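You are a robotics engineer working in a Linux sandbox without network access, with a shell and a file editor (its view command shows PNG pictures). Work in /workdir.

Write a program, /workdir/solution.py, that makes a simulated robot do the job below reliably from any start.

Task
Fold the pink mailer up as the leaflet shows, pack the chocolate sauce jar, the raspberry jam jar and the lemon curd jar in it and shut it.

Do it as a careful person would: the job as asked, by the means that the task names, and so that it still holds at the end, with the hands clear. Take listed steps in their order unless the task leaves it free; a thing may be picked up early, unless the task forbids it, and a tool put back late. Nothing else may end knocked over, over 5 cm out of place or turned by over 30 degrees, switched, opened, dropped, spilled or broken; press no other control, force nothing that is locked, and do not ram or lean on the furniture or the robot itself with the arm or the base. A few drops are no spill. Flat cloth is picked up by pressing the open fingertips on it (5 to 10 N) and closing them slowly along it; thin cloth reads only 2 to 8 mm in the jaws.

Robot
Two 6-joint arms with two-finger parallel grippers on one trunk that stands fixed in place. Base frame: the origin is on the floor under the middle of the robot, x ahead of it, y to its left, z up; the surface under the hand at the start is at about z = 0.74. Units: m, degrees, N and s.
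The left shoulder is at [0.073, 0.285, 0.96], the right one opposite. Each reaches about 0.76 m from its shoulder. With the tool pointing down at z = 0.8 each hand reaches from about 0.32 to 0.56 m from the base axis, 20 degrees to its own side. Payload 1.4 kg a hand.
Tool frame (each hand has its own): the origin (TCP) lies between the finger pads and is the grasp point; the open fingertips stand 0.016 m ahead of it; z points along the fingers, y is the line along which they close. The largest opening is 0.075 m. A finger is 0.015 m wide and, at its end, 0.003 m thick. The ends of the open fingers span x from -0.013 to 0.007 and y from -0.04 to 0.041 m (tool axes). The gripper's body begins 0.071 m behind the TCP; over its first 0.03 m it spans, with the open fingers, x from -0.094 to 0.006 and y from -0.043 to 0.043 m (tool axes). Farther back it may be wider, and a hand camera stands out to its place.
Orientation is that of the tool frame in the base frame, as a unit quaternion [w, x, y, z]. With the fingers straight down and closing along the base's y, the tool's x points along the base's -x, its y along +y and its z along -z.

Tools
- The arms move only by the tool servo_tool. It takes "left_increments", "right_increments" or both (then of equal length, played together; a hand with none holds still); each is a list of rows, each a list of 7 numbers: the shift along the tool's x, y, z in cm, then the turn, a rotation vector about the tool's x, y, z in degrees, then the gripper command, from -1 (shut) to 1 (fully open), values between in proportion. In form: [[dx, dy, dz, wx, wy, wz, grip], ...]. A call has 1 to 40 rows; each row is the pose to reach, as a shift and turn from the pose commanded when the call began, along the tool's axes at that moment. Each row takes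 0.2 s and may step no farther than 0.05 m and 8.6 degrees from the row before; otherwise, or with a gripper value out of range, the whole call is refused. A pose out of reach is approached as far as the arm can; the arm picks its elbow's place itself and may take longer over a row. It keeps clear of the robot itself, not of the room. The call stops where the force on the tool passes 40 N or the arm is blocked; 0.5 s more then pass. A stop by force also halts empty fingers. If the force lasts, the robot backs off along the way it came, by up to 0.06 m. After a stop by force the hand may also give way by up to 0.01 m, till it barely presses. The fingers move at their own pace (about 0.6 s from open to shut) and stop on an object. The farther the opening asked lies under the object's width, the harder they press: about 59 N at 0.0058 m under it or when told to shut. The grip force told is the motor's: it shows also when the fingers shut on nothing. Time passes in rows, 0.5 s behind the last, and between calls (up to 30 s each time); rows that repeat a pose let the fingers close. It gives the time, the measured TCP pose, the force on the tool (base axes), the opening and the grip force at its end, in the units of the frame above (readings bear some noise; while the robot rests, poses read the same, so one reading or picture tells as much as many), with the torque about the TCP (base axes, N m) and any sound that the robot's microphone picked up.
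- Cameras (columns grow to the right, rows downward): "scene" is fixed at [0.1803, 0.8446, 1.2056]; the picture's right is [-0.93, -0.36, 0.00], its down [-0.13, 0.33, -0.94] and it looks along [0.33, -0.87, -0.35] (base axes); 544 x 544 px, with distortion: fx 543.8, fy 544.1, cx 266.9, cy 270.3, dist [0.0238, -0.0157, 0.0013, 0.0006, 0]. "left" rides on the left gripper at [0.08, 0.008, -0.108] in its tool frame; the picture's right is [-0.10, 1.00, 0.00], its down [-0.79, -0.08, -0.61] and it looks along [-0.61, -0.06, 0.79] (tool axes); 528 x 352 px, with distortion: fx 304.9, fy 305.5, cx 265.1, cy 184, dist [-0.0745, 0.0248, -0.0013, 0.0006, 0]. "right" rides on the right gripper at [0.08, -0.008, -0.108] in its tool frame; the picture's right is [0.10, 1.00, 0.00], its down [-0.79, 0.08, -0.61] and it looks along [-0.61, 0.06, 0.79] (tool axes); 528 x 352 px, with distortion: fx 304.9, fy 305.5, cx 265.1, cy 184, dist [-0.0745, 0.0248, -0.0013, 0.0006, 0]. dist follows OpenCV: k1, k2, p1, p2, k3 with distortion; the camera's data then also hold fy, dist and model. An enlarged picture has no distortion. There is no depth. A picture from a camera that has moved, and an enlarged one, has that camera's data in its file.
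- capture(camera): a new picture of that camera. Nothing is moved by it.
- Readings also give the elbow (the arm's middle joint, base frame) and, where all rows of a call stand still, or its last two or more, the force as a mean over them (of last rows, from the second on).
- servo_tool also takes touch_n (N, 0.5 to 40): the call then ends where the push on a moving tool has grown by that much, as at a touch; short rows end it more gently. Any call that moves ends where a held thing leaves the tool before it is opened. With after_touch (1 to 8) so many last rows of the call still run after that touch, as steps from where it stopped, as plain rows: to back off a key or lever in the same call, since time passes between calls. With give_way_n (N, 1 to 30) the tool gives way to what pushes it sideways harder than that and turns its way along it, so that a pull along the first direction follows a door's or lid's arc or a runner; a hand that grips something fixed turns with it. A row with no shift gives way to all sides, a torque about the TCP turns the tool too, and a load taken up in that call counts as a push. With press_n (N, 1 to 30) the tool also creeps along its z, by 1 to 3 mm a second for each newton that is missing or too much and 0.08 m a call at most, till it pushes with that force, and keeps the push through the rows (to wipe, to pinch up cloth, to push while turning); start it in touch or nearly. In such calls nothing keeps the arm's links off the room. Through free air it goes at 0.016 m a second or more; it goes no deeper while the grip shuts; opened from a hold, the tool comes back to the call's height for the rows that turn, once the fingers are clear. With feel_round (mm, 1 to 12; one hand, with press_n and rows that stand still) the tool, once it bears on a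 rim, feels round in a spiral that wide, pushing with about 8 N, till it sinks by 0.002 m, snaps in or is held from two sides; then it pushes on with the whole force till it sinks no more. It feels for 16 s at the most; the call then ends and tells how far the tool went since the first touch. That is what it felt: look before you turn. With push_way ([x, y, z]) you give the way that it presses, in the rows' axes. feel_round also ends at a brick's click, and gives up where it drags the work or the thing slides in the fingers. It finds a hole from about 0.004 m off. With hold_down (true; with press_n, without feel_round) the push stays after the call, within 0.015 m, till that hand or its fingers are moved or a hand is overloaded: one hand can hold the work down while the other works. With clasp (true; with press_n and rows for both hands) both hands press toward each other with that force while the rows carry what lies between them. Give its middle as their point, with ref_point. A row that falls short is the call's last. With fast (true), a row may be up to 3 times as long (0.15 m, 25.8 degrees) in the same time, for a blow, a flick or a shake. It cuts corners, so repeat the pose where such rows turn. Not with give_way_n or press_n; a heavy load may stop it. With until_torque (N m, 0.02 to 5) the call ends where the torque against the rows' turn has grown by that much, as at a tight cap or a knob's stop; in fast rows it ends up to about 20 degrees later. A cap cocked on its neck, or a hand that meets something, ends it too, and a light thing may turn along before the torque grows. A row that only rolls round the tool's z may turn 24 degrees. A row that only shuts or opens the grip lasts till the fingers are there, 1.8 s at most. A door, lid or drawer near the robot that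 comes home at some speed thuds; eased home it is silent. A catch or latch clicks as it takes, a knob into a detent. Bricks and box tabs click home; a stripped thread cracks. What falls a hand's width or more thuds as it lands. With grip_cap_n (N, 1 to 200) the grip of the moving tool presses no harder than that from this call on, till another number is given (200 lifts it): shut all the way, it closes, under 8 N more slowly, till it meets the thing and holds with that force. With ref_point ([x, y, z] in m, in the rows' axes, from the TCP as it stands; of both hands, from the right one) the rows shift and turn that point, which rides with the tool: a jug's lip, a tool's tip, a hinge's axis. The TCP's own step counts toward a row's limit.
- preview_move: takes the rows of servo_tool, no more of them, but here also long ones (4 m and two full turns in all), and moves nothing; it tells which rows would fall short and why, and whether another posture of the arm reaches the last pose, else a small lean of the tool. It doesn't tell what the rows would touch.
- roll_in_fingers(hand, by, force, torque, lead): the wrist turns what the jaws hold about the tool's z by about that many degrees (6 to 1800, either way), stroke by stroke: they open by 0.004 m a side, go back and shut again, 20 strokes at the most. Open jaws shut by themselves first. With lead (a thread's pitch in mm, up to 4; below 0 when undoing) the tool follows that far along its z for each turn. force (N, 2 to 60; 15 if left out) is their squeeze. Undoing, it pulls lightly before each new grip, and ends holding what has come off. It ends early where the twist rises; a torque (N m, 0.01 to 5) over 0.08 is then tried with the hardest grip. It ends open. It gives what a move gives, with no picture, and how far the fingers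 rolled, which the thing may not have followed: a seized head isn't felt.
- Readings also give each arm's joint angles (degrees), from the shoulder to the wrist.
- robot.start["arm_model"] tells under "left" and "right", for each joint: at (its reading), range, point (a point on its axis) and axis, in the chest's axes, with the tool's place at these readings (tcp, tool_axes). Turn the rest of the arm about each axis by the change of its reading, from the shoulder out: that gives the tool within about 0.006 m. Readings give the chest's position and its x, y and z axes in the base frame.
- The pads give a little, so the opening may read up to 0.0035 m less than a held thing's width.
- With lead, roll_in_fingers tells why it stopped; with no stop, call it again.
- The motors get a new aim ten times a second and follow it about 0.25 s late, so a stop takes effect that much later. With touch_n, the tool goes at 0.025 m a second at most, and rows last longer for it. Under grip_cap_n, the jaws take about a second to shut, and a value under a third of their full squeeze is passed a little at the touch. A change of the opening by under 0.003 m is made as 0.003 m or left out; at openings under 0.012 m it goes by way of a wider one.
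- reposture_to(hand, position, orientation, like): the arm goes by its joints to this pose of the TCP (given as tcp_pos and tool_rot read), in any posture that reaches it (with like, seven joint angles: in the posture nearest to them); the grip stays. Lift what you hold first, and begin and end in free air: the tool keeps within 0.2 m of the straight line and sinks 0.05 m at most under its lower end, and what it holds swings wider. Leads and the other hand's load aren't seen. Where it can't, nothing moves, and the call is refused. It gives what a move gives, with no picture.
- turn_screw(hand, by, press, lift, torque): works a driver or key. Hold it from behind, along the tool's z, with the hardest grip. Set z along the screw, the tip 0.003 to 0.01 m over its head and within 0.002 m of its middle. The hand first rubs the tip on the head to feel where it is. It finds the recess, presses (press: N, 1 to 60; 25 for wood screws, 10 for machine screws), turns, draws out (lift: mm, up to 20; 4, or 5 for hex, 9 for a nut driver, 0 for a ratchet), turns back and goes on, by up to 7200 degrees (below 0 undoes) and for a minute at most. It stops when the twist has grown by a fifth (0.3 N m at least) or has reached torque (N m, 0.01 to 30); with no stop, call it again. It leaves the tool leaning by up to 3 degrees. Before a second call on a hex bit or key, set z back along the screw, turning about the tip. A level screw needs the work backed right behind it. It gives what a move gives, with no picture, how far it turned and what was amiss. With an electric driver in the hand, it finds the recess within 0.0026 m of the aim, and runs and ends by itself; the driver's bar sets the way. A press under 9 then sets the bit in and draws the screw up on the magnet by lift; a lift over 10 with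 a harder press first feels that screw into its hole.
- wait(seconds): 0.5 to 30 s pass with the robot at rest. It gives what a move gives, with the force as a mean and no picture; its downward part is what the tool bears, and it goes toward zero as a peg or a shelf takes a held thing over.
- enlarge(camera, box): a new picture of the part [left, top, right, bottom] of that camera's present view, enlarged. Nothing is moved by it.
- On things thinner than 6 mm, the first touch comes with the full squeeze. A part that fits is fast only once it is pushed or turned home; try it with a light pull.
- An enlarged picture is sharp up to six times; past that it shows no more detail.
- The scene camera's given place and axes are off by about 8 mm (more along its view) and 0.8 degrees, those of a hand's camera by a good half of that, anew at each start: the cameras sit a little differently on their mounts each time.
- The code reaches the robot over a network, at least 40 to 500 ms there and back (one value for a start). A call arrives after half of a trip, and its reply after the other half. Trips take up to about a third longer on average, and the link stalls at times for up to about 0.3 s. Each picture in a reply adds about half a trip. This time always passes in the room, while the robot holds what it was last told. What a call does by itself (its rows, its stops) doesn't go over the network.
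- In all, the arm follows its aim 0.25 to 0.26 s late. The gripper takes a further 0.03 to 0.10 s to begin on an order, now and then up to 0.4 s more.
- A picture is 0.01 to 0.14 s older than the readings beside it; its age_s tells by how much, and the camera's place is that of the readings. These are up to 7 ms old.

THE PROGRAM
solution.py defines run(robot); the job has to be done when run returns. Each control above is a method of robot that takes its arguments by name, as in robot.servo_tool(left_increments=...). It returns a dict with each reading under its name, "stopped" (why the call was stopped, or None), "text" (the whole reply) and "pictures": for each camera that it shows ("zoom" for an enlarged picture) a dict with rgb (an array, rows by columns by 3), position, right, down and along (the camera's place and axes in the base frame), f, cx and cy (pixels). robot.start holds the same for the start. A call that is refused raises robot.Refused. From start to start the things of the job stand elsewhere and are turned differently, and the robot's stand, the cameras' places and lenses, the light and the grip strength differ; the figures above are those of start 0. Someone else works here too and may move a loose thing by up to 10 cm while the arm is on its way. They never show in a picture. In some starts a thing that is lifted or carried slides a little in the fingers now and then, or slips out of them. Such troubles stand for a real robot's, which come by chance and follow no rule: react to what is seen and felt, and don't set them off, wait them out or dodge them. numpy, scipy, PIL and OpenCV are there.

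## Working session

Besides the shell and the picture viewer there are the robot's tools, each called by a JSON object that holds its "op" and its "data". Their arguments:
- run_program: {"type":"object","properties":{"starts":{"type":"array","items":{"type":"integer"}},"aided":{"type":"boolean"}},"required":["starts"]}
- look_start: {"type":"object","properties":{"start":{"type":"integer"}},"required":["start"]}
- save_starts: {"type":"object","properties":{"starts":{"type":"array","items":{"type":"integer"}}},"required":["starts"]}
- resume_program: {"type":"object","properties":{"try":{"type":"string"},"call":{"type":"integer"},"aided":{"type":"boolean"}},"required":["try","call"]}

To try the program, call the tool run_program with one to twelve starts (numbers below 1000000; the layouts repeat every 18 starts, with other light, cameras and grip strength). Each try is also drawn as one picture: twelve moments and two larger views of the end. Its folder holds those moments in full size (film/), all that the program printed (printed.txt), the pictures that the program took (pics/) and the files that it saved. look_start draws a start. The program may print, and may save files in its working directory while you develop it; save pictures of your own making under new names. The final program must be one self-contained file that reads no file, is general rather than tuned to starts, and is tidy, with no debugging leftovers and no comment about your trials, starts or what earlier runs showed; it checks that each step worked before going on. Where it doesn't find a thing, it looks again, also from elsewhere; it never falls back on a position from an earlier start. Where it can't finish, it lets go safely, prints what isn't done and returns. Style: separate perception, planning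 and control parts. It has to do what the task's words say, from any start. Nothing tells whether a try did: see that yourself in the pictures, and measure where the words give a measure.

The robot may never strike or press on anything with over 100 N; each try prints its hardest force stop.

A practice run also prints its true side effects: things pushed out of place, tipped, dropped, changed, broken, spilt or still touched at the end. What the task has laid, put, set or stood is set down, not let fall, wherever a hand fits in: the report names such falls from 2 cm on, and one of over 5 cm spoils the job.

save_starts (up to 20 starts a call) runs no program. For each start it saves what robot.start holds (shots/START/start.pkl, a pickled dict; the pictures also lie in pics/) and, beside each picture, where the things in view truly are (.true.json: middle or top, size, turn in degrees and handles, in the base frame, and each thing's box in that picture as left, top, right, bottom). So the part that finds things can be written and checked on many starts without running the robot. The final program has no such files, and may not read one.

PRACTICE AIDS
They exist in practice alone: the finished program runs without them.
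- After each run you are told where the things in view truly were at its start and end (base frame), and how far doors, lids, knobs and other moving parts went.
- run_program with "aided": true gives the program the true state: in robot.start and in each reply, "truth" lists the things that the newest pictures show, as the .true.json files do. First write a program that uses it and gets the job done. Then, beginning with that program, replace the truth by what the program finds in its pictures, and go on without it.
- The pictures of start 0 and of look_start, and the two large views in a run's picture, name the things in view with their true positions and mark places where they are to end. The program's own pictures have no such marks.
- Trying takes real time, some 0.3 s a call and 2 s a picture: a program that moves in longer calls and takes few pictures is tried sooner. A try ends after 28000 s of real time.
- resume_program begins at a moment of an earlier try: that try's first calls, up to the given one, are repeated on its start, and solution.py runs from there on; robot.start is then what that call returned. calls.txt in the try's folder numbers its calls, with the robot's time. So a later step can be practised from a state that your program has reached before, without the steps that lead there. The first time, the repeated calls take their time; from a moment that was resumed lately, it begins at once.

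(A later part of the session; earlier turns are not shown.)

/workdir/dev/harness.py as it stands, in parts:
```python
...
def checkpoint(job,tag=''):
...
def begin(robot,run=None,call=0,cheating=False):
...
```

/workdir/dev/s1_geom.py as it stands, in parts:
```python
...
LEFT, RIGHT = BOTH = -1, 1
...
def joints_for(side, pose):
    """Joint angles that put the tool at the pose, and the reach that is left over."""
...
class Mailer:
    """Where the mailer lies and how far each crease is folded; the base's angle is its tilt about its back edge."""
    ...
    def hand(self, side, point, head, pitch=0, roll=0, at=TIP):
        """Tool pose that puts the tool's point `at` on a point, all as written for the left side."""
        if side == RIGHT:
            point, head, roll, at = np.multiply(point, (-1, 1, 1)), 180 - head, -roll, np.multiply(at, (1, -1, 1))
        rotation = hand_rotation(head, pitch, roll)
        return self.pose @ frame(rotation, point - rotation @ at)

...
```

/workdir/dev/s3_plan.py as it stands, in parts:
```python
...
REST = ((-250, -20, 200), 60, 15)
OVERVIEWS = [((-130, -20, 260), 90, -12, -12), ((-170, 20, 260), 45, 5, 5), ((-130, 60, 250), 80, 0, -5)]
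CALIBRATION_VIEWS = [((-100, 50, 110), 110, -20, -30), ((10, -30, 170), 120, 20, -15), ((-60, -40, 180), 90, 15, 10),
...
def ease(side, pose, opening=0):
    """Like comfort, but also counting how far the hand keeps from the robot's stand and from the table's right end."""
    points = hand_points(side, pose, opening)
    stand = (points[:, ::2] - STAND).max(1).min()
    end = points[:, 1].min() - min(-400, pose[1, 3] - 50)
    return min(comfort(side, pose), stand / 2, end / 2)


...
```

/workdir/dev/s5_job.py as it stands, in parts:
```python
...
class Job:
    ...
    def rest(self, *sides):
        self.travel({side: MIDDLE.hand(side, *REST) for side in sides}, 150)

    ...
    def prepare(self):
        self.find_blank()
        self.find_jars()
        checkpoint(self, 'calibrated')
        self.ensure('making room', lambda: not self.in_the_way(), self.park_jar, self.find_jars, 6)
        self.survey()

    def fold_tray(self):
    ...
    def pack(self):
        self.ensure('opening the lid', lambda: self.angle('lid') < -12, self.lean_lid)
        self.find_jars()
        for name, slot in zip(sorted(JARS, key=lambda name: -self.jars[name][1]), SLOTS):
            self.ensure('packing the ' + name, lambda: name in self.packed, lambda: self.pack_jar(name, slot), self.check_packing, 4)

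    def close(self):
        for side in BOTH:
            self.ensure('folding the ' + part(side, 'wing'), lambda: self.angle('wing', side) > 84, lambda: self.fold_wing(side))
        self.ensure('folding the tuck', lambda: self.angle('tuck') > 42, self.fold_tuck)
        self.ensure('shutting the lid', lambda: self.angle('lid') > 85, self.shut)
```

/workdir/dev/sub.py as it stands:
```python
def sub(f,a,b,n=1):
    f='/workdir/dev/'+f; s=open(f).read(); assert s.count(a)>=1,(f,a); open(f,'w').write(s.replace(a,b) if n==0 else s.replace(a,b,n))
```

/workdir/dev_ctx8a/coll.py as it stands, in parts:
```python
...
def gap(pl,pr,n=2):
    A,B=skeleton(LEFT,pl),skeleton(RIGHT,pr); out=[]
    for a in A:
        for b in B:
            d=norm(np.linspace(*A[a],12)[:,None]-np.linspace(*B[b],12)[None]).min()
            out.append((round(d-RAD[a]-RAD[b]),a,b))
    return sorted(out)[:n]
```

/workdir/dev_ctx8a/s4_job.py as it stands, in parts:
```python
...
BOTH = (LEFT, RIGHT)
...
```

```bash
cd /workdir && sed -n 291,560p dev/s5_job.py; cat dev/dry.py; cat dev/l.sh; cat dev/sub.py; cat dev/data.py
```

```text
        self.expect({'base': 0, 'back': sprung(145), 'lid': m.angles['lid']})
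        angles = [a for a in (*range(20, 101, 16), 108, 111, 113, 115, 128, 140, top) if a > rest]
        rig.sweep(side, [back_goal(side, m, a, ramp(a - rest, -10, 40)) for a in angles],
                  [back_goal(side, m, a) for a in (140, 128, 115, 113, 111, 108, 100, 84, 66)], .6)
        rig.move({side: shifted(rig.arms[side].goal.pose, m.vector(side, (-45, 0, 60)))})
        rig.withdraw(-side)

    # ---- Ears and side walls ----

    def bend(self, side, name, top, lead=16):
        """Push one panel over to the top angle with the shut fingers."""
        rig, m = self.rig, self.mailer
        rest, way = m.angle(side, name), np.sign(top)
        first = push_goal(side, m, name, rest - way * lead).pose
        self.travel({side: Goal(backed(first, 70), 0)})
        rig.reach({side: first}, step=20, within=2.5)
        self.expect({named(side, name): sprung(top)})
        if 'ear' in name:
            m = m.but({name.split()[0]: 74})
        rig.sweep(side, [push_goal(side, m, name, a, ramp(way * (a - rest), -10, 20)) for a in stations(rest + way * 5, top, 19)],
                  [push_goal(side, m, name, a) for a in stations(top - way * 10, sprung(top) - way * lead, 15)])
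        rig.withdraw(side)

    def fold_ears(self, side):
        self.bring(HOME)
        self.hold(-side, ON_FLAP)
        for name in ('back ear', 'front ear'):
            if self.mailer.angle(side, name) < 82:
                self.bend(side, name, 172)
        self.expect({'front': 74, 'back': 62})
        self.rig.withdraw(-side)

    def raise_flap(self, side):
        """Tilt the mailer by its front wall, get a finger under the side flap and crease it."""
        self.bring(HOME)
        rig, m = self.rig, self.mailer
        self.pinch_front(-side)
        held = front_pinch(-side, m, -65, 89, 32, 25)
        above, beside, under = hook_path(side, m, side_goal(side, m, 14), 8)
        self.travel({side: above}, 100)
        rig.reach({-side: [held, shifted(held.pose, 45 * UP)], side: beside}, step=15, within=2.5)
        rig.reach({side: under}, step=15, within=3)
        self.expect({'front': 85, part(side, 'outer wall'): 45})
        rig.move({-side: [held, Goal(held.pose, 0, -5 * UP, held.at)], side: side_goal(side, m, 22)}, step=10, hold=1)
        rig.sweep(side, [side_goal(side, m, a, 1) for a in stations(35, 117, 16)], [side_goal(side, m, a) for a in (100, 84, 66, 50)])
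        rig.move({side: shifted(rig.arms[side].goal.pose, m.vector(side, (-25, 0, 50)))})
        rig.let_go(-side)

    def roll_wall(self, side):
        """Fold the side flap up, over the ears and down inside, and press its tabs home."""
        self.bring(HOME)
        rig, arm = self.rig, self.rig.arms[side]
        first, clicks = not self.locked(-side), rig.clicks
        (self.hold_ears if first else self.hold_front)(-side)
        m = self.mailer
        outer, *curl = (m.angle(side, name) for name in SIDE_CREASES)
        stroke, upright, onward = (wall_prop, 94, 215) if sum(curl) > 45 else (side_goal, 117, 130)
        path = hook_path(side, m, stroke(side, m, max(outer - 15, 14)), 8)
        self.travel({side: path[0]})
        rig.reach({side: path[1:]}, within=3)
        self.expect({part(side, name): 90 for name in SIDE_CREASES})
        rig.sweep(side, [stroke(side, m, a, 1) for a in stations(max(outer, 30), upright, 16)])
        for fold in stations(onward, 250, 12):
            rig.follow(side, side_goal(side, m, fold, 2 * (fold < 205)), .5, step=10, grip_cap_n=15)
            rep(side, 'roll %d' % fold, 2, at=finger_tip(-1, arm.opening))
        height = m.local(side, apply(arm.pose, (3, 0, 16)))[2] + 1
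        for jaw, squeeze in ((20, 15), (8, 15), (0, 25), (0, 40)):
            rig.move({side: wall_clamp(side, m, jaw, height)}, grip_cap_n=squeeze, hold=3)
            rep(side, 'squeeze %d' % squeeze, at=finger_tip(-1, arm.opening))
        seated = arm.opening < 14
        rig.let_go(side, 40)
        if not first:
            rig.let_go(-side)
        for y in (0, -24, 24):
            if seated and rig.clicks < clicks + 2:
                self.hold(side, on_wall_top(y))
                rig.lift_off(side)
        if first:
            rig.lift_off(-side)

    def locked(self, side):
        return sum(self.angle(name, side) for name in SIDE_CREASES) > 255

    # ---- Jars ----

    def take_jar(self, name):
        rig, place = self.rig, self.jars[name]
        side = jar_side(place)
        others = [other for key, other in self.jars.items() if key != name]
        pose = jar_grasp(side, place, others)
        self.travel({side: Goal(shifted(pose, 70 * UP), OPENING)}, 60)
        rig.move({side: rig.arms[side].goal})
        seen = find_jar([rig.look(side)], name, place, (24, 24), .22)
        if seen is None or norm(seen - place) > 25:
            raise Trouble(f'the {name} has been moved')
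        pose = shifted(pose, (*(seen - place), 0))
        rig.reach({side: pose}, step=15, within=2.5)
        rig.grip(side, 0, 30)
        rep(side, 'took ' + name, at=(0, 0, 0))
        if not 37 < rig.arms[side].opening < 47:
            raise Trouble(f'the {name} is not in the fingers')
        rig.arms[side].laden = True
        del self.jars[name]
        rig.move({side: shifted(pose, 15 * UP)}, step=10)
        return side, pose

    def set_jar(self, side, name, pose, jaw):
        rig, arm = self.rig, self.rig.arms[side]
        self.jars[name] = pose[:2, 3]
        rig.move({side: shifted(pose, 9 * UP)}, step=15, hold=1)
        rig.settle([side], 1.5)
        rig.move({side: Goal(pose, force=-3 * UP, at=(0, 0, 0))}, step=4, hold=1)
        rep(side, 'set ' + name, at=(0, 0, 0))
        arm.laden = False
        rig.move({side: [pose, Goal(pose, jaw)]}, hold=2)
        rig.move({side: shifted(pose, 75 * UP)}, step=12)

    def in_the_way(self):
        room = needed_room(self.mailer)
        spots = {name: parking_spot(place, [p for key, p in self.jars.items() if key != name], room) for name, place in self.jars.items()}
        return {name: spot for name, spot in spots.items() if spot is not None and norm(spot - self.jars[name]) > 15}

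    def park_jar(self):
        name, spot = next(iter(self.in_the_way().items()))
        side, pose = self.take_jar(name)
        pose = jar_grasp(side, spot, self.jars.values(), [pitch_of(pose)])
        self.travel({side: shifted(pose, 15 * UP)}, 10)
        self.set_jar(side, name, pose, OPENING)

    def pack_jar(self, name, slot):
        self.bring(HOME)
        rig, m = self.rig, self.mailer
        side, pose = self.take_jar(name)
        slot = free_slot(slot, self.packed.values())
        pose = m.hand(side, (-side * slot[0], slot[1], GRIP_HEIGHT + CARD), 0, pitch_of(pose), at=(0, 0, 0))
        self.travel({side: shifted(pose, m.vector(side, (-165 + side * slot[0], -10, 15)))}, 10)
        rig.move({side: [shifted(pose, m.vector(side, (-155 + side * slot[0], -5, 80))), shifted(pose, 80 * UP)]}, step=25)
        rig.settle([side], 2)
        self.set_jar(side, name, pose, 54)

    # ---- Lid ----

    def lean_lid(self, side=LEFT):
        self.bring(HOME)
        self.hold_front(-side, 8)
        self.bend(side, 'lid', -52, 12)
        self.rig.let_go(-side)

    def fold_wing(self, side):
        self.bring(HOME)
        self.hold_tuck(-side)
        self.bend(side, 'wing', 174, 18)
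        self.rig.let_go(-side)

    def fold_tuck(self, side=LEFT, top=100):
        self.bring(HOME)
        rig, m = self.rig, self.mailer
        self.hold_tuck(side)
        self.expect({'tuck': sprung(top)})
        for tuck in stations(45, top, 20):
            rig.follow(side, tuck_pinch(side, m, -24, tuck, 0, 3), .5, swing=6)
        rep(side, 'tuck')
        rig.arms[side].trim = np.zeros(6)
        rig.move({side: [tuck_pinch(side, m, -20, tuck) for tuck in stations(top - 10, sprung(top), 15)]}, swing=6)
        rig.let_go(side)

    def shut(self, side=LEFT, top=122, low=46):
        """Lower the lid, curl the tuck in behind the front wall and press the lid down."""
        self.bring(HOME, (14, 25, 6))
        rig, arm, m = self.rig, self.rig.arms[side], self.mailer
        lid, tuck = m.angles['lid'], m.angles['tuck']
        first = straddle(side, m, lid - 2, tuck - 5, wide=OPENING).pose
        self.approach({side: Goal(shifted(first, 30 * UP), OPENING)})
        rig.reach({side: first}, step=15, within=2.5)
        self.expect({'lid': low, 'tuck': 70})
        for angle in stations(min(lid + 8, low), low, 12):
            rig.follow(side, straddle(side, m, angle, np.interp(angle, (lid, lid + 30), (tuck, 70)), 0, 2.5, OPENING), .5, step=10)
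        rep(side, 'lowered', at=finger_tip(-1, arm.opening))
        self.travel({-side: Goal(backstop(-side, m, 72, 70), OPENING)})
        rig.reach({-side: [backstop(-side, m, 72, 10), backstop(-side, m, 58, 8)]}, step=15, within=2)
        rig.press({-side: backstop(-side, m, 58, 0)}, 14, OPENING)
        arm.trim = np.zeros(6)
        for angle in stations(80, top, 11):
            rig.follow(side, straddle(side, m, low + 2, angle, np.interp(angle, (70, 105), (1, 4)), 3), .6, step=10, grip_cap_n=25, hold=1)
            rep(side, 'tuck %d' % angle, 2, at=finger_tip(-1, arm.opening))
        for angle in (56, 62, 68):
            rig.follow(side, straddle(side, m, angle, top - 4, 3, 4), .5, step=10, hold=1)
            rep(side, 'lid %d' % angle, at=finger_tip(-1, arm.opening))
        self.expect({'lid': 90, 'tuck': 90})
        for step in ((71, 30, 42, 4), (73, 16, 42, 4), (75, 4, 48, 4), (82, -4, 58, 5), (90, -6, 62, 7), (92, -6, 62, 12)):
            rig.follow(side, lid_press(side, m, *step), .3, step=8, hold=1)
            rep(side, 'press %d' % step[0], 2, at=finger_tip(1, arm.opening))
        rig.lift_off(side)
        rig.lift_off(-side, by=90)

    # ---- Sequence ----

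    def release(self):
        """Let go of everything gently and draw both hands back."""
        rig = self.rig
        for side, arm in rig.arms.items():
            try:
                arm.trim, pose = np.zeros(6), arm.pose
                if arm.laden and arm.opening > 30:
                    rig.move({side: shifted(pose, UP * (TABLE + GRIP_HEIGHT - pose[2, 3]))}, step=6, hold=1)
                arm.laden = False
                rig.move({side: Goal(arm.pose, min(arm.opening + 22, OPENING))}, step=8, hold=2)
                if self.mailer and Skyline(self.mailer.cloud(), 60).lack(side, arm.pose, arm.opening) > 0:
                    rig.withdraw(side)
            except Trouble as trouble:
                note('release', trouble)

    def ensure(self, what, done, act, look=None, tries=3):
        """Act, and look at the outcome, until it is done."""
        for attempt in range(tries + 1):
            if done():
                return
            if attempt == tries:
                raise Unfinished(what)
            note('--', what, attempt)
            try:
                act()
            except Trouble as trouble:
                print(f'{what}: {trouble}')
                note('TROUBLE', trouble)
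                self.release()
            (look or self.survey)()
            checkpoint(self, what)

    def angle(self, name, side=LEFT):
        return self.mailer.angle(side, name)

    def prepare(self):
        self.find_blank()
        self.find_jars()
        checkpoint(self, 'calibrated')
        self.ensure('making room', lambda: not self.in_the_way(), self.park_jar, self.find_jars, 6)
        self.survey()

    def fold_tray(self):
        self.ensure('lifting the front wall', lambda: self.angle('front') > 45, self.flip_front)
        self.ensure('folding the front wall', lambda: self.angle('front') > 76, self.fold_front)
        self.ensure('folding the back wall', lambda: self.angle('back') > 66, self.fold_back)
        for side in (RIGHT, LEFT):
            self.ensure('folding the ' + part(side, 'ears'), lambda: min(self.angle(n, side) for n in ('front ear', 'back ear')) > 82,
                        lambda: self.fold_ears(side))
        for side in (LEFT, RIGHT):
            self.ensure('raising the ' + part(side, 'outer wall'), lambda: self.angle('outer wall', side) > 28, lambda: self.raise_flap(side))
        for side in (RIGHT, LEFT):
            self.ensure('locking the ' + part(side, 'inner wall'), lambda: self.locked(side), lambda: self.roll_wall(side))

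    def pack(self):
        self.ensure('opening the lid', lambda: self.angle('lid') < -12, self.lean_lid)
        self.find_jars()
        for name, slot in zip(sorted(JARS, key=lambda name: -self.jars[name][1]), SLOTS):
            self.ensure('packing the ' + name, lambda: name in self.packed, lambda: self.pack_jar(name, slot), self.check_packing, 4)

    def close(self):
        for side in BOTH:
            self.ensure('folding the ' + part(side, 'wing'), lambda: self.angle('wing', side) > 84, lambda: self.fold_wing(side))
        self.ensure('folding the tuck', lambda: self.angle('tuck') > 42, self.fold_tuck)
        self.ensure('shutting the lid', lambda: self.angle('lid') > 85, self.shut)
"""Development only: run the job on an ideal robot, and tell how near each step comes to the limits."""
import sys; sys.path.insert(0,'/workdir/dev')
from harness import *
import coll, json, glob
class Fake:
    class Refused(Exception): pass
    def __init__(s,start):
        s.start=pickle.load(open(f'/workdir/shots/{start}/start.pkl','rb')); s.rows=[]; s.job=None
        s.things={t['name']:t for f in glob.glob(f'/workdir/shots/{start}/pics/*.true.json') for t in json.load(open(f))['things']}
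        s.pose={side:Arm(side,s.start).reading for side in BOTH}; s.jaw={side:75 for side in BOTH}
    def reply(s):
        r=dict(stopped=None,text='',time=0)
        for side in BOTH:
            n=part(side).strip(); x,y,z,w=Rotation.from_matrix(s.pose[side][:3,:3]).as_quat()
            jar=any(norm(s.pose[side][:2,3]-p)<12 for p in s.job.jars.values()) and s.pose[side][2,3]<TABLE+35 or s.job.rig.arms[side].laden
            r.update({n+'_tool_rot':[w,x,y,z],n+'_tcp_pos':s.pose[side][:3,3]/1000,n+'_gripper_width':max(s.jaw[side],42 if jar else 2)/1000,n+'_contact_force':[0,0,0],n+'_grasp_force':0})
        return r
    def servo_tool(s,**k):
        base=dict(s.pose); n=len(k.get('left_increments') or k['right_increments']); assert n<=40
        for i in range(n):
            for side in BOTH:
                rows=k.get(part(side).strip()+'_increments')
                if rows:
                    p=nudge(base[side],np.array(rows[i][:6])*(10,10,10,1,1,1)); d=difference(s.pose[side],p); assert norm(d[:3])<50 and norm(d[3:])<8.6,d
                    s.pose[side]=p; s.jaw[side]=(rows[i][6]+1)*37.5
            s.rows.append((dict(s.pose),dict(s.jaw)))
        s.calls=getattr(s,'calls',0)+1
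        return s.reply()
def summary(f,tag):
    rows=f.rows[::2]+f.rows[-1:]; out=[]
    for side in BOTH:
        P=[hand_points(side,p[side],j[side]) for p,j in rows]; cf=min(comfort(side,p[side]) for p,j in rows); A=np.concatenate(P)
        gd=np.maximum(A[:,0]-155,A[:,2]-855).min()
        lf=np.maximum(550+.65*(A[:,2]-740)-A[:,0],45-A[:,1]).min()
        jar=min([np.hypot(np.maximum(norm(A[:,:2]-j)-22,0),np.maximum(A[:,2]-779,0)).min() for j in f.job.jars.values()],default=99)
        out.append('jar%3d cf%3d gd%4d leaf%4d y%5d'%(jar,cf,gd,lf,(A[:,1]*-side).max()*-side))
    g=min(coll.gap(p[LEFT],p[RIGHT])[0] for p,j in rows)
    print('%-34s'%tag,' | '.join(out),'gap',g,'rows',len(f.rows)); f.rows=[]
def dry(start):
    f=Fake(start); job=f.job=Job(f)
    s4_ctl.Arm.learn=lambda *a:None; Rig.settle=lambda *a,**k:None; Rig.look=lambda *a:None
    m=f.things['pink mailer']; job.mailer=Mailer((m['centre'][0]*1000,m['centre'][1]*1000,m['yaw']))
    job.jars={n:np.array(f.things[n]['centre'][:2])*1000 for n in JARS}
    s5_job.checkpoint=lambda job,tag:summary(f,tag)
    Job.survey=lambda s:s.look_from(lookout(s.mailer),LOOKOUTS)
    Job.find_jars=lambda s:s.look_from(MIDDLE,JAR_LOOKOUTS[0])
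    Job.approach=Job.travel; s5_job.find_jar=lambda v,n,p,*a:p
    def check(s):
        s.look_from(lookout(s.mailer),[INSIDE_VIEW]); s.survey()
        for n,p in list(s.jars.items()):
            q=s.mailer.local(LEFT,(*p,TABLE))[:2]
            if (abs(q)<(82,42)).all(): s.packed[n]=q; del s.jars[n]
    Job.check_packing=check
    return f,job
if __name__=='__main__':
  for st in sys.argv[1:]:
    f,job=dry(int(st)); job.rest(*BOTH); f.rows=[]
    if len(sys.argv)>2: s5_job.checkpoint=lambda *a:None
    before=dict(job.jars)
    job.ensure('making room', lambda: not job.in_the_way(), job.park_jar, job.find_jars, 6)
    tag=st+' '+' '.join('%d,%d'%tuple(job.jars[n])+'*'*int(norm(job.jars[n]-before[n])>1) for n in JARS)
    if len(sys.argv)>2:
        job.bring(SLANTED,(9,12,4)); summary(f,tag)
        job.mailer=HOME.but({part(s,n):90 for s in BOTH for n in SIDE_CREASES+('front ear','back ear')}|dict(front=90,back=90,lid=-21)); job.survey(); f.rows=[]; job.pack(); summary(f,'   pack')
    else: print(tag); job.fold_tray(); job.pack(); job.close(); print(f.calls)
#!/bin/bash
# l.sh [n pictures] [cols] [scale]
cd /workdir; d=$(ls -d runs/*/ | tail -1); cat $d/log.txt
[ -n "$1" ] && python3 dev/mont.py w/a.png ${2:-$1} ${3:-0.8} $(ls -v $d/pics/*.png | tail -$1)
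exit 0
def sub(f,a,b,n=1):
    f='/workdir/dev/'+f; s=open(f).read(); assert s.count(a)>=1,(f,a); open(f,'w').write(s.replace(a,b) if n==0 else s.replace(a,b,n))
"""Development only: saved shots with their truth."""
import sys; sys.path.insert(0,'/workdir/dev')
from harness import *
import glob
def truth_of(s):
    spy=Spy.__new__(Spy); spy.truth,spy.ang,spy.frame=s['truth'],s['ang'],s['frame']
    return spy.true_mailer(),spy.true_jars()
def shots(run,ck): return pickle.load(open(f'/workdir/runs/{run}/shots_{ck}.pkl','rb'))
def cks(run): return sorted(int(re.search(r'shots_(\d+)',f)[1]) for f in glob.glob(f'/workdir/runs/{run}/shots_*.pkl'))
def draw(v,m,camera=None,rim=None,scale=1):
    im=cv2.resize(v.rgb,None,fx=scale,fy=scale,interpolation=cv2.INTER_CUBIC).copy()
    rim=rim or Rim(v,inverse(m.pose)@(v.camera if camera is None else camera),m.angles)
    for p,s in zip(rim.pixels,rim.support()): cv2.circle(im,tuple(int(round(c)) for c in (p+.5)*scale-.5),1,(0,200,0) if s>.2 else (0,0,255),-1)
    return im
def sheet(ims,cols,name='a',scale=1):
    ims=[cv2.resize(i,None,fx=scale,fy=scale,interpolation=cv2.INTER_AREA) for i in ims]; ims+=[ims[0]*0]*(-len(ims)%cols)
    cv2.imwrite(f'/workdir/w/{name}.png',np.vstack([np.hstack(ims[i:i+cols]) for i in range(0,len(ims),cols)])[...,::-1])
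```

```bash
cd /workdir
cat > /tmp/ov.py <<'EOF'
import sys; sys.path.insert(0,'/workdir/dev')
from harness import *
import coll, itertools
def rep_(st,spot):
    P={s:st.hand(s,*spot) for s in BOTH}
    return [round(float(ease(s,P[s],75)),1) for s in BOTH], coll.gap(P[LEFT],P[RIGHT])[0]
for sp in OVERVIEWS+[s for l in JAR_LOOKOUTS for s in l]+LOOKOUTS+[INSIDE_VIEW]:
    print(sp,[rep_(st,sp) for st in (MIDDLE,Mailer((380,50,-90)),Mailer((380,-20,-90)))], joints_for(LEFT,MIDDLE.hand(LEFT,*sp))[0])
for sp in [((-130,-20,230),90,-5,-12),((-130,-20,220),90,0,-12),((-130,-30,240),90,0,-12),((-140,-40,240),90,0,-15),((-130,40,220),80,5,-5),((-140,30,230),80,10,-10),((-290,-30,200),90,-5,0),((-290,-40,205),90,-6,0)]:
    print(sp,[rep_(st,sp) for st in (MIDDLE,Mailer((380,50,-90)),Mailer((380,-20,-90)))], joints_for(LEFT,MIDDLE.hand(LEFT,*sp))[0])
EOF
python3 /tmp/ov.py
```

```text
((-130, -20, 260), 90, -12, -12) [([-4.4, -4.4], (203, 'hand', 'hand')), ([-9.5, -12.1], (203, 'hand', 'hand')), ([-10.4, -9.5], (203, 'hand', 'hand'))] [21.3 24.9 69.8 92.4 74.6 19.1]
((-170, 20, 260), 45, 5, 5) [([7.7, 7.7], (188, 'hand', 'hand')), ([7.1, 0.9], (188, 'hand', 'hand')), ([3.5, 5.9], (188, 'hand', 'hand'))] [ 27.2  16.7  76.6  80.3  93.2 -18.2]
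((-130, 60, 250), 80, 0, -5) [([-4.9, -4.9], (170, 'hand', 'hand')), ([-11.5, -19.0], (170, 'hand', 'hand')), ([-20.0, -16.5], (170, 'hand', 'hand'))] [22.5 37.7 48.3 92.9 85.1 12.6]
((-290, -30, 215), 90, -8, 0) [([6.9, 6.9], (489, 'link', 'link')), ([4.3, 4.1], (489, 'link', 'link')), ([4.3, 4.4], (489, 'link', 'link'))] [ 1.8 13.7 93.2 81.1 89.8  1.8]
((-290, -20, 250), 90, 20, 0) [([25.6, 25.1], (490, 'hand', 'hand')), ([26.5, 26.3], (489, 'link', 'hand')), ([26.6, 15.1], (490, 'hand', 'hand'))] [  2.3 -11.3 108.9  62.4  90.8   2.2]
((-270, 0, 250), 125, 12, 0) [([14.9, 14.9], (362, 'cam', 'cam')), ([15.4, 12.5], (362, 'cam', 'cam')), ([13.6, 9.4], (362, 'cam', 'cam'))] [ 5.3  1.7 96.  73.1 97.7 39.7]
((-250, 0, 250), 55, 12, 0) [([16.7, 16.7], (382, 'hand', 'hand')), ([15.0, 16.0], (382, 'hand', 'hand')), ([16.0, 15.5], (382, 'hand', 'hand'))] [ 10.4   2.   95.8  71.3  85.  -24.1]
((-240, -40, 250), 160, -5, 0) [([6.1, 6.1], (284, 'cam', 'cam')), ([4.8, 6.3], (284, 'cam', 'cam')), ([6.0, 5.3], (284, 'cam', 'cam'))] [  0.8  -0.9 100.6  81.9  85.3  70.8]
((-130, -20, 260), 90, -12, -12) [([-4.4, -4.4], (203, 'hand', 'hand')), ([-9.5, -12.1], (203, 'hand', 'hand')), ([-10.4, -9.5], (203, 'hand', 'hand'))] [21.3 24.9 69.8 92.4 74.6 19.1]
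((-125, -65, 150), 85, 22, -33) [([30.1, 30.1], (216, 'finger', 'finger')), ([36.5, 39.4], (216, 'finger', 'finger')), ([37.5, 36.3], (216, 'finger', 'finger'))] [ 19.7 -16.5 144.9  19.4  66.8  28. ]
((-175, 15, 170), 15, 42, 10) [([43.1, 25.3], (306, 'hand', 'hand')), ([45.9, 50.3], (306, 'hand', 'hand')), ([50.4, 15.3], (306, 'hand', 'hand'))] [ 10.5  -8.8 131.9  27.9  56.7 -59.5]
((-115, -25, 190), 10, 12, 8) [([34.3, 34.3], (88, 'hand', 'hand')), ([33.6, 32.0], (88, 'hand', 'hand')), ([33.0, 33.6], (88, 'hand', 'hand'))] [ 39.6   3.8 108.2  53.7  88.2 -41. ]
((-130, -20, 230), 90, -5, -12) [([10.3, 10.3], (206, 'hand', 'hand')), ([6.4, 6.1], (206, 'hand', 'hand')), ([6.7, 6.8], (206, 'hand', 'hand'))] [22.3 17.4 85.  77.7 77.  21.8]
((-130, -20, 220), 90, 0, -12) [([17.8, 17.8], (208, 'hand', 'hand')), ([14.6, 14.7], (208, 'hand', 'hand')), ([15.1, 15.1], (208, 'hand', 'hand'))] [23.2 12.6 92.4 70.2 79.  23.6]
((-130, -30, 240), 90, 0, -12) [([13.8, 13.8], (208, 'hand', 'hand')), ([10.7, 11.1], (208, 'hand', 'hand')), ([11.4, 11.3], (208, 'hand', 'hand'))] [23.8 10.6 90.3 74.2 79.  24.3]
((-140, -40, 240), 90, 0, -15) [([15.6, 15.6], (237, 'hand', 'hand')), ([12.0, 14.4], (237, 'hand', 'hand')), ([14.1, 13.1], (237, 'hand', 'hand'))] [21.3  6.7 95.3 72.4 76.  22. ]
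((-130, 40, 220), 80, 5, -5) [([13.7, 13.7], (174, 'hand', 'hand')), ([11.1, 5.5], (174, 'hand', 'hand')), ([8.0, 10.1], (174, 'hand', 'hand'))] [24.1 24.6 75.1 74.3 86.4 14.5]
((-140, 30, 230), 80, 10, -10) [([20.9, 20.9], (214, 'hand', 'hand')), ([17.9, 16.7], (214, 'hand', 'hand')), ([17.6, 18.1], (214, 'hand', 'hand'))] [21.4 15.2 85.8 67.1 82.3 13.1]
((-290, -30, 200), 90, -5, 0) [([13.1, 13.1], (490, 'hand', 'hand')), ([10.9, 10.7], (490, 'hand', 'hand')), ([10.9, 11.0], (490, 'hand', 'hand'))] [ 1.8 11.  99.  74.9 89.8  1.8]
((-290, -40, 205), 90, -6, 0) [([11.4, 11.4], (489, 'link', 'link')), ([9.4, 9.3], (490, 'hand', 'hand')), ([9.5, 9.5], (490, 'hand', 'hand'))] [ 1.9  9.7 99.7 76.6 89.8  1.9]
```

```bash
cd /workdir && cp -r dev dev_ctx9 && cat > /tmp/e.py <<'EOF'
import sys; sys.path.insert(0,'/workdir/dev')
from sub import sub
sub('s3_plan.py',"OVERVIEWS = [((-130, -20, 260), 90, -12, -12), ((-170, 20, 260), 45, 5, 5), ((-130, 60, 250), 80, 0, -5)]",
 "OVERVIEWS = [((-130, -30, 235), 90, 0, -12), ((-170, 20, 245), 45, 10, 5), ((-140, 30, 230), 80, 10, -10)]")
sub('s3_plan.py',"((-290, -30, 215), 90, -8, 0)","((-290, -40, 205), 90, -6, 0)")
EOF
python3 /tmp/e.py
cat > dev/full.py <<'EOF'
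import sys; sys.path.insert(0,'/workdir/dev')
from harness import *
@guarded
def run(robot):
    job=begin(robot,cheating=False)
    job.prepare(); job.fold_tray(); job.pack(); job.close(); job.rest(*BOTH); checkpoint(job,'end')
EOF
cp dev/full.py solution.py; python3 dev/dry.py 10 | tail -32
```

```text
making room                        jar  0 cf 11 gd  39 leaf 147 y  480 | jar284 cf 11 gd 131 leaf 319 y -349 gap (269, 'hand', 'hand') rows 85
10 260,330* 477,-530 627,-243
moving the mailer                  jar 85 cf 25 gd  65 leaf  77 y  349 | jar194 cf 25 gd  22 leaf 199 y -368 gap (213, 'finger', 'finger') rows 110
lifting the front wall: the front wall would not lift
lifting the front wall             jar141 cf 32 gd  63 leaf 254 y  328 | jar191 cf 31 gd  19 leaf 195 y -368 gap (59, 'hand', 'hand') rows 192
folding the front wall             jar141 cf 32 gd  63 leaf 254 y  328 | jar157 cf 12 gd   5 leaf  71 y -368 gap (69, 'finger', 'hand') rows 90
folding the back wall              jar 84 cf 14 gd  62 leaf  78 y  373 | jar 33 cf 19 gd  17 leaf 156 y -380 gap (104, 'link', 'hand') rows 285
moving the mailer                  jar 29 cf 30 gd  52 leaf 160 y  399 | jar194 cf 18 gd   6 leaf 173 y -368 gap (213, 'finger', 'finger') rows 99
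folding the right ears             jar  6 cf 21 gd  53 leaf 162 y  452 | jar 88 cf 19 gd  19 leaf 132 y -311 gap (179, 'hand', 'hand') rows 201
folding the left ears              jar 10 cf  9 gd  19 leaf  36 y  399 | jar200 cf 33 gd  55 leaf 191 y -368 gap (188, 'hand', 'hand') rows 206
raising the left outer wall        jar 18 cf 30 gd  44 leaf 164 y  489 | jar261 cf 33 gd  55 leaf 259 y -303 gap (107, 'finger', 'hand') rows 133
raising the right outer wall       jar 77 cf 30 gd  53 leaf 257 y  393 | jar169 cf 31 gd  44 leaf 213 y -392 gap (104, 'hand', 'finger') rows 132
locking the right inner wall       jar 50 cf 17 gd  63 leaf 184 y  393 | jar191 cf 22 gd  12 leaf 204 y -382 gap (56, 'cam', 'hand') rows 289
locking the left inner wall        jar 49 cf 26 gd  11 leaf 191 y  477 | jar261 cf 33 gd  54 leaf 255 y -303 gap (58, 'hand', 'hand') rows 254
opening the lid                    jar135 cf 30 gd  59 leaf 145 y  393 | jar261 cf 33 gd  55 leaf 255 y -303 gap (83, 'hand', 'hand') rows 105
packing the raspberry jam jar      jar344 cf 11 gd  39 leaf 169 y  480 | jar250 cf 11 gd  63 leaf 259 y -349 gap (86, 'hand', 'hand') rows 156
packing the lemon curd jar         jar655 cf 30 gd  63 leaf 259 y  393 | jar237 cf 12 gd  63 leaf 151 y -303 gap (86, 'hand', 'hand') rows 131
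packing the chocolate sauce jar    jar 99 cf 30 gd  63 leaf 259 y  393 | jar 99 cf 33 gd  63 leaf 171 y -557 gap (86, 'hand', 'hand') rows 144
folding the left wing              jar 99 cf 21 gd  63 leaf  95 y  393 | jar 99 cf 18 gd  63 leaf 182 y -303 gap (56, 'hand', 'hand') rows 125
folding the right wing             jar 99 cf 16 gd  63 leaf 197 y  393 | jar 99 cf 27 gd  63 leaf 139 y -303 gap (57, 'hand', 'hand') rows 125
folding the tuck                   jar 99 cf 15 gd  63 leaf 197 y  393 | jar 99 cf 33 gd  63 leaf 259 y -303 gap (170, 'hand', 'hand') rows 88
shutting the lid                   jar 99 cf 19 gd  31 leaf 188 y  393 | jar 99 cf  8 gd  63 leaf  41 y -303 gap (56, 'hand', 'fore') rows 162
573
```

{"op": "run_program", "data": {"starts": [10,17], "aided": true}}

```text
start 10: the program ran to its end; ended at 331 s after 232 calls; force stops 3, the hardest at 45 N; side effects: none; picture: runs/060_start10/film.png
truly, at the start (base frame, m): pink mailer middle [0.257, -0.124, 0.741], turned -98.0 degrees; chocolate sauce jar middle [0.477, -0.53, 0.759], turned -128.0 degrees; pink mailer inside top [0.261, -0.124, 0.743], turned -98.0 degrees; raspberry jam jar middle [0.398, 0.117, 0.759], turned 70.0 degrees; lemon curd jar middle [0.627, -0.243, 0.759], turned 54.0 degrees; pink mailer left outer wall middle [0.277, 0.01, 0.741], turned to -0.0 degrees (shut 90.0, open 0.0); pink mailer left wall top middle [0.282, 0.044, 0.741], turned to 0.0 degrees (shut 90.0, open 0.0); pink mailer right inner wall middle [0.227, -0.326, 0.741], turned to 0.0 degrees (shut 90.0, open 0.0); pink mailer left inner wall middle [0.287, 0.078, 0.741], turned to 0.0 degrees (shut 90.0, open 0.0); pink mailer right wall top middle [0.232, -0.292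, 0.741], turned to 0.0 degrees (shut 90.0, open 0.0); pink mailer left back ear middle [0.361, -0.013, 0.741], turned to 0.0 degrees (shut 90.0, open 0.0); pink mailer left front ear middle [0.189, 0.012, 0.741], turned to -0.0 degrees (shut 90.0, open 0.0); pink mailer right outer wall middle [0.237, -0.257, 0.741], turned to -0.0 degrees (shut 90.0, open 0.0); pink mailer right back ear middle [0.324, -0.26, 0.741], turned to 0.0 degrees (shut 90.0, open 0.0); pink mailer right lid wing middle [0.413, -0.264, 0.741], turned to 0.0 degrees (shut 90.0, open 0.0); pink mailer back wall middle [0.344, -0.137, 0.741], turned to -0.0 degrees (shut 90.0, open 0.0)
truly, at the end (base frame, m): pink mailer middle [0.36, -0.043, 0.742], turned -119.0 degrees; chocolate sauce jar middle [0.477, -0.53, 0.759], turned -128.0 degrees; pink mailer inside top [0.364, -0.045, 0.743], turned -119.0 degrees; raspberry jam jar middle [0.276, 0.325, 0.759], turned -5.0 degrees; lemon curd jar middle [0.627, -0.243, 0.759], turned 54.0 degrees; pink mailer right back ear middle [0.375, -0.194, 0.742], turned to 0.0 degrees (shut 90.0, open 0.0); pink mailer left front ear middle [0.345, 0.109, 0.742], turned to 0.1 degrees (shut 90.0, open 0.0); pink mailer right outer wall middle [0.295, -0.161, 0.742], turned to 0.0 degrees (shut 90.0, open 0.0); pink mailer right wall top middle [0.278, -0.191, 0.742], turned to 0.7 degrees (shut 90.0, open 0.0); pink mailer right lid wing middle [0.457, -0.228, 0.742], turned to 0.1 degrees (shut 90.0, open 0.0); pink mailer left wall top middle [0.443, 0.106, 0.742], turned to -0.1 degrees (shut 90.0, open 0.0); pink mailer left inner wall middle [0.459, 0.136, 0.742], turned to 0.1 degrees (shut 90.0, open 0.0); pink mailer right inner wall middle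 [0.261, -0.221, 0.742], turned to -0.0 degrees (shut 90.0, open 0.0); pink mailer left outer wall middle [0.426, 0.075, 0.742], turned to 0.1 degrees (shut 90.0, open 0.0); pink mailer back wall middle [0.437, -0.085, 0.742], turned to 0.0 degrees (shut 90.0, open 0.0); pink mailer lid middle [0.513, -0.127, 0.742], turned to -0.0 degrees (shut 90.0, open 0.0)
truly, parts that move: pink mailer left outer wall turns from 90 (shut) to 0 (open) degrees: -0 at the start, -0.1 to 0.1 on the way, 0.1 at the end; pink mailer left wall top turns from 90 (shut) to 0 (open) degrees: 0 at the start, -0.1 to 0 on the way, -0.1 at the end; pink mailer right inner wall turns from 90 (shut) to 0 (open) degrees: 0 at the start, 0 to 0 on the way, -0 at the end; pink mailer left inner wall turns from 90 (shut) to 0 (open) degrees: 0 at the start, 0 to 0.1 on the way, 0.1 at the end; pink mailer right wall top turns from 90 (shut) to 0 (open) degrees: 0 at the start, 0 to 0.7 on the way, 0.7 at the end; pink mailer left back ear turns from 90 (shut) to 0 (open) degrees: 0 at the start, 0 to 0.1 on the way, 0.1 at the end; pink mailer left front ear turns from 90 (shut) to 0 (open) degrees: -0 at the start, -0 to 0.1 on the way, 0.1 at the end; pink mailer right outer wall turns from 90 (shut) to 0 (open) degrees: -0 at the start, -0.1 to 0.1 on the way, 0 at the end
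lifting the front wall: stopped in row 7 (right hand): the force on the tool passed its limit at 45 N (the readings are from after the stop); the commanded pose is now the measured one
lifting the front wall: stopped in row 5 (right hand): the force on the tool passed its limit at 40 N (the readings are from after the stop); the commanded pose is now the measured one
lifting the front wall: stopped in row 15 (right hand): the force on the tool passed its limit at 43 N (the readings are from after the stop); the commanded pose is now the measured one

start 17: the program ran to its end; ended at 399 s after 268 calls; force stops 3, the hardest at 44 N; side effects: none; picture: runs/060_start17/film.png
truly, at the start (base frame, m): pink mailer middle [0.293, -0.003, 0.741], turned -59.0 degrees; chocolate sauce jar middle [0.574, -0.261, 0.759], turned -173.0 degrees; pink mailer inside top [0.296, -0.001, 0.743], turned -59.0 degrees; raspberry jam jar middle [0.471, 0.467, 0.759], turned -145.0 degrees; lemon curd jar middle [0.489, -0.231, 0.759], turned -58.0 degrees; pink mailer left outer wall middle [0.223, 0.113, 0.741], turned to -0.0 degrees (shut 90.0, open 0.0); pink mailer left wall top middle [0.205, 0.143, 0.741], turned to 0.0 degrees (shut 90.0, open 0.0); pink mailer left back ear middle [0.303, 0.149, 0.741], turned to 0.0 degrees (shut 90.0, open 0.0); pink mailer left inner wall middle [0.188, 0.172, 0.741], turned to 0.0 degrees (shut 90.0, open 0.0); pink mailer back wall middle [0.369, 0.043, 0.741], turned to -0.0 degrees (shut 90.0, open 0.0); pink mailer front wall middle [0.218, -0.048, 0.741], turned to 0.0 degrees (shut 90.0, open 0.0); pink mailer left lid wing middle [0.383, 0.186, 0.741], turned to 0.0 degrees (shut 90.0, open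 0.0); pink mailer lid middle [0.442, 0.087, 0.741], turned to -0.0 degrees (shut 90.0, open 0.0); pink mailer right outer wall middle [0.362, -0.119, 0.741], turned to -0.0 degrees (shut 90.0, open 0.0); pink mailer right back ear middle [0.432, -0.065, 0.741], turned to 0.0 degrees (shut 90.0, open 0.0); pink mailer right front ear middle [0.283, -0.155, 0.741], turned to -0.0 degrees (shut 90.0, open 0.0)
truly, at the end (base frame, m): pink mailer middle [0.352, -0.024, 0.742], turned -116.0 degrees; chocolate sauce jar middle [0.449, -0.33, 0.759], turned -173.0 degrees; pink mailer inside top [0.356, -0.026, 0.743], turned -116.0 degrees; raspberry jam jar middle [0.471, 0.467, 0.759], turned -145.0 degrees; lemon curd jar middle [0.28, -0.322, 0.759], turned -148.0 degrees; pink mailer right back ear middle [0.375, -0.174, 0.742], turned to 0.1 degrees (shut 90.0, open 0.0); pink mailer left front ear middle [0.329, 0.126, 0.742], turned to 0.4 degrees (shut 90.0, open 0.0); pink mailer right lid wing middle [0.459, -0.204, 0.742], turned to 0.1 degrees (shut 90.0, open 0.0); pink mailer right outer wall middle [0.293, -0.145, 0.742], turned to 0.2 degrees (shut 90.0, open 0.0); pink mailer right wall top middle [0.278, -0.177, 0.742], turned to 0.4 degrees (shut 90.0, open 0.0); pink mailer left wall top middle [0.426, 0.129, 0.742], turned to -0.1 degrees (shut 90.0, open 0.0); pink mailer left inner wall middle [0.441, 0.16, 0.742], turned to 0.1 degrees (shut 90.0, open 0.0); pink mailer right inner wall middle [0.263, -0.207, 0.742], turned to -0.0 degrees (shut 90.0, open 0.0); pink mailer left outer wall middle [0.411, 0.098, 0.742], turned to 0.1 degrees (shut 90.0, open 0.0); pink mailer back wall middle [0.431, -0.062, 0.742], turned to 0.0 degrees (shut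 90.0, open 0.0); pink mailer lid middle [0.509, -0.1, 0.742], turned to -0.0 degrees (shut 90.0, open 0.0)
truly, parts that move: pink mailer left outer wall turns from 90 (shut) to 0 (open) degrees: -0 at the start, -0 to 0.1 on the way, 0.1 at the end; pink mailer left wall top turns from 90 (shut) to 0 (open) degrees: 0 at the start, -0.2 to 0 on the way, -0.1 at the end; pink mailer left back ear turns from 90 (shut) to 0 (open) degrees: 0 at the start, 0 to 0.1 on the way, 0.1 at the end; pink mailer left inner wall turns from 90 (shut) to 0 (open) degrees: 0 at the start, 0 to 0.2 on the way, 0.1 at the end; pink mailer back wall turns from 90 (shut) to 0 (open) degrees: -0 at the start, -0.1 to -0 on the way, 0 at the end; pink mailer front wall turns from 90 (shut) to 0 (open) degrees: 0 at the start, 0 to 0.1 on the way, 0 at the end; pink mailer left lid wing turns from 90 (shut) to 0 (open) degrees: 0 at the start, 0 to 0.2 on the way, 0 at the end; pink mailer lid turns from 90 (shut) to 0 (open) degrees: -0 at the start, -0 to -0 on the way, -0 at the end
lifting the front wall: stopped in row 16 (right hand): the force on the tool passed its limit at 43 N (the readings are from after the stop); the commanded pose is now the measured one
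lifting the front wall: stopped in row 5 (right hand): the force on the tool passed its limit at 44 N (the readings are from after the stop); the commanded pose is now the measured one
lifting the front wall: stopped in row 4 (right hand): the force on the tool passed its limit at 42 N (the readings are from after the stop); the commanded pose is now the measured one
```

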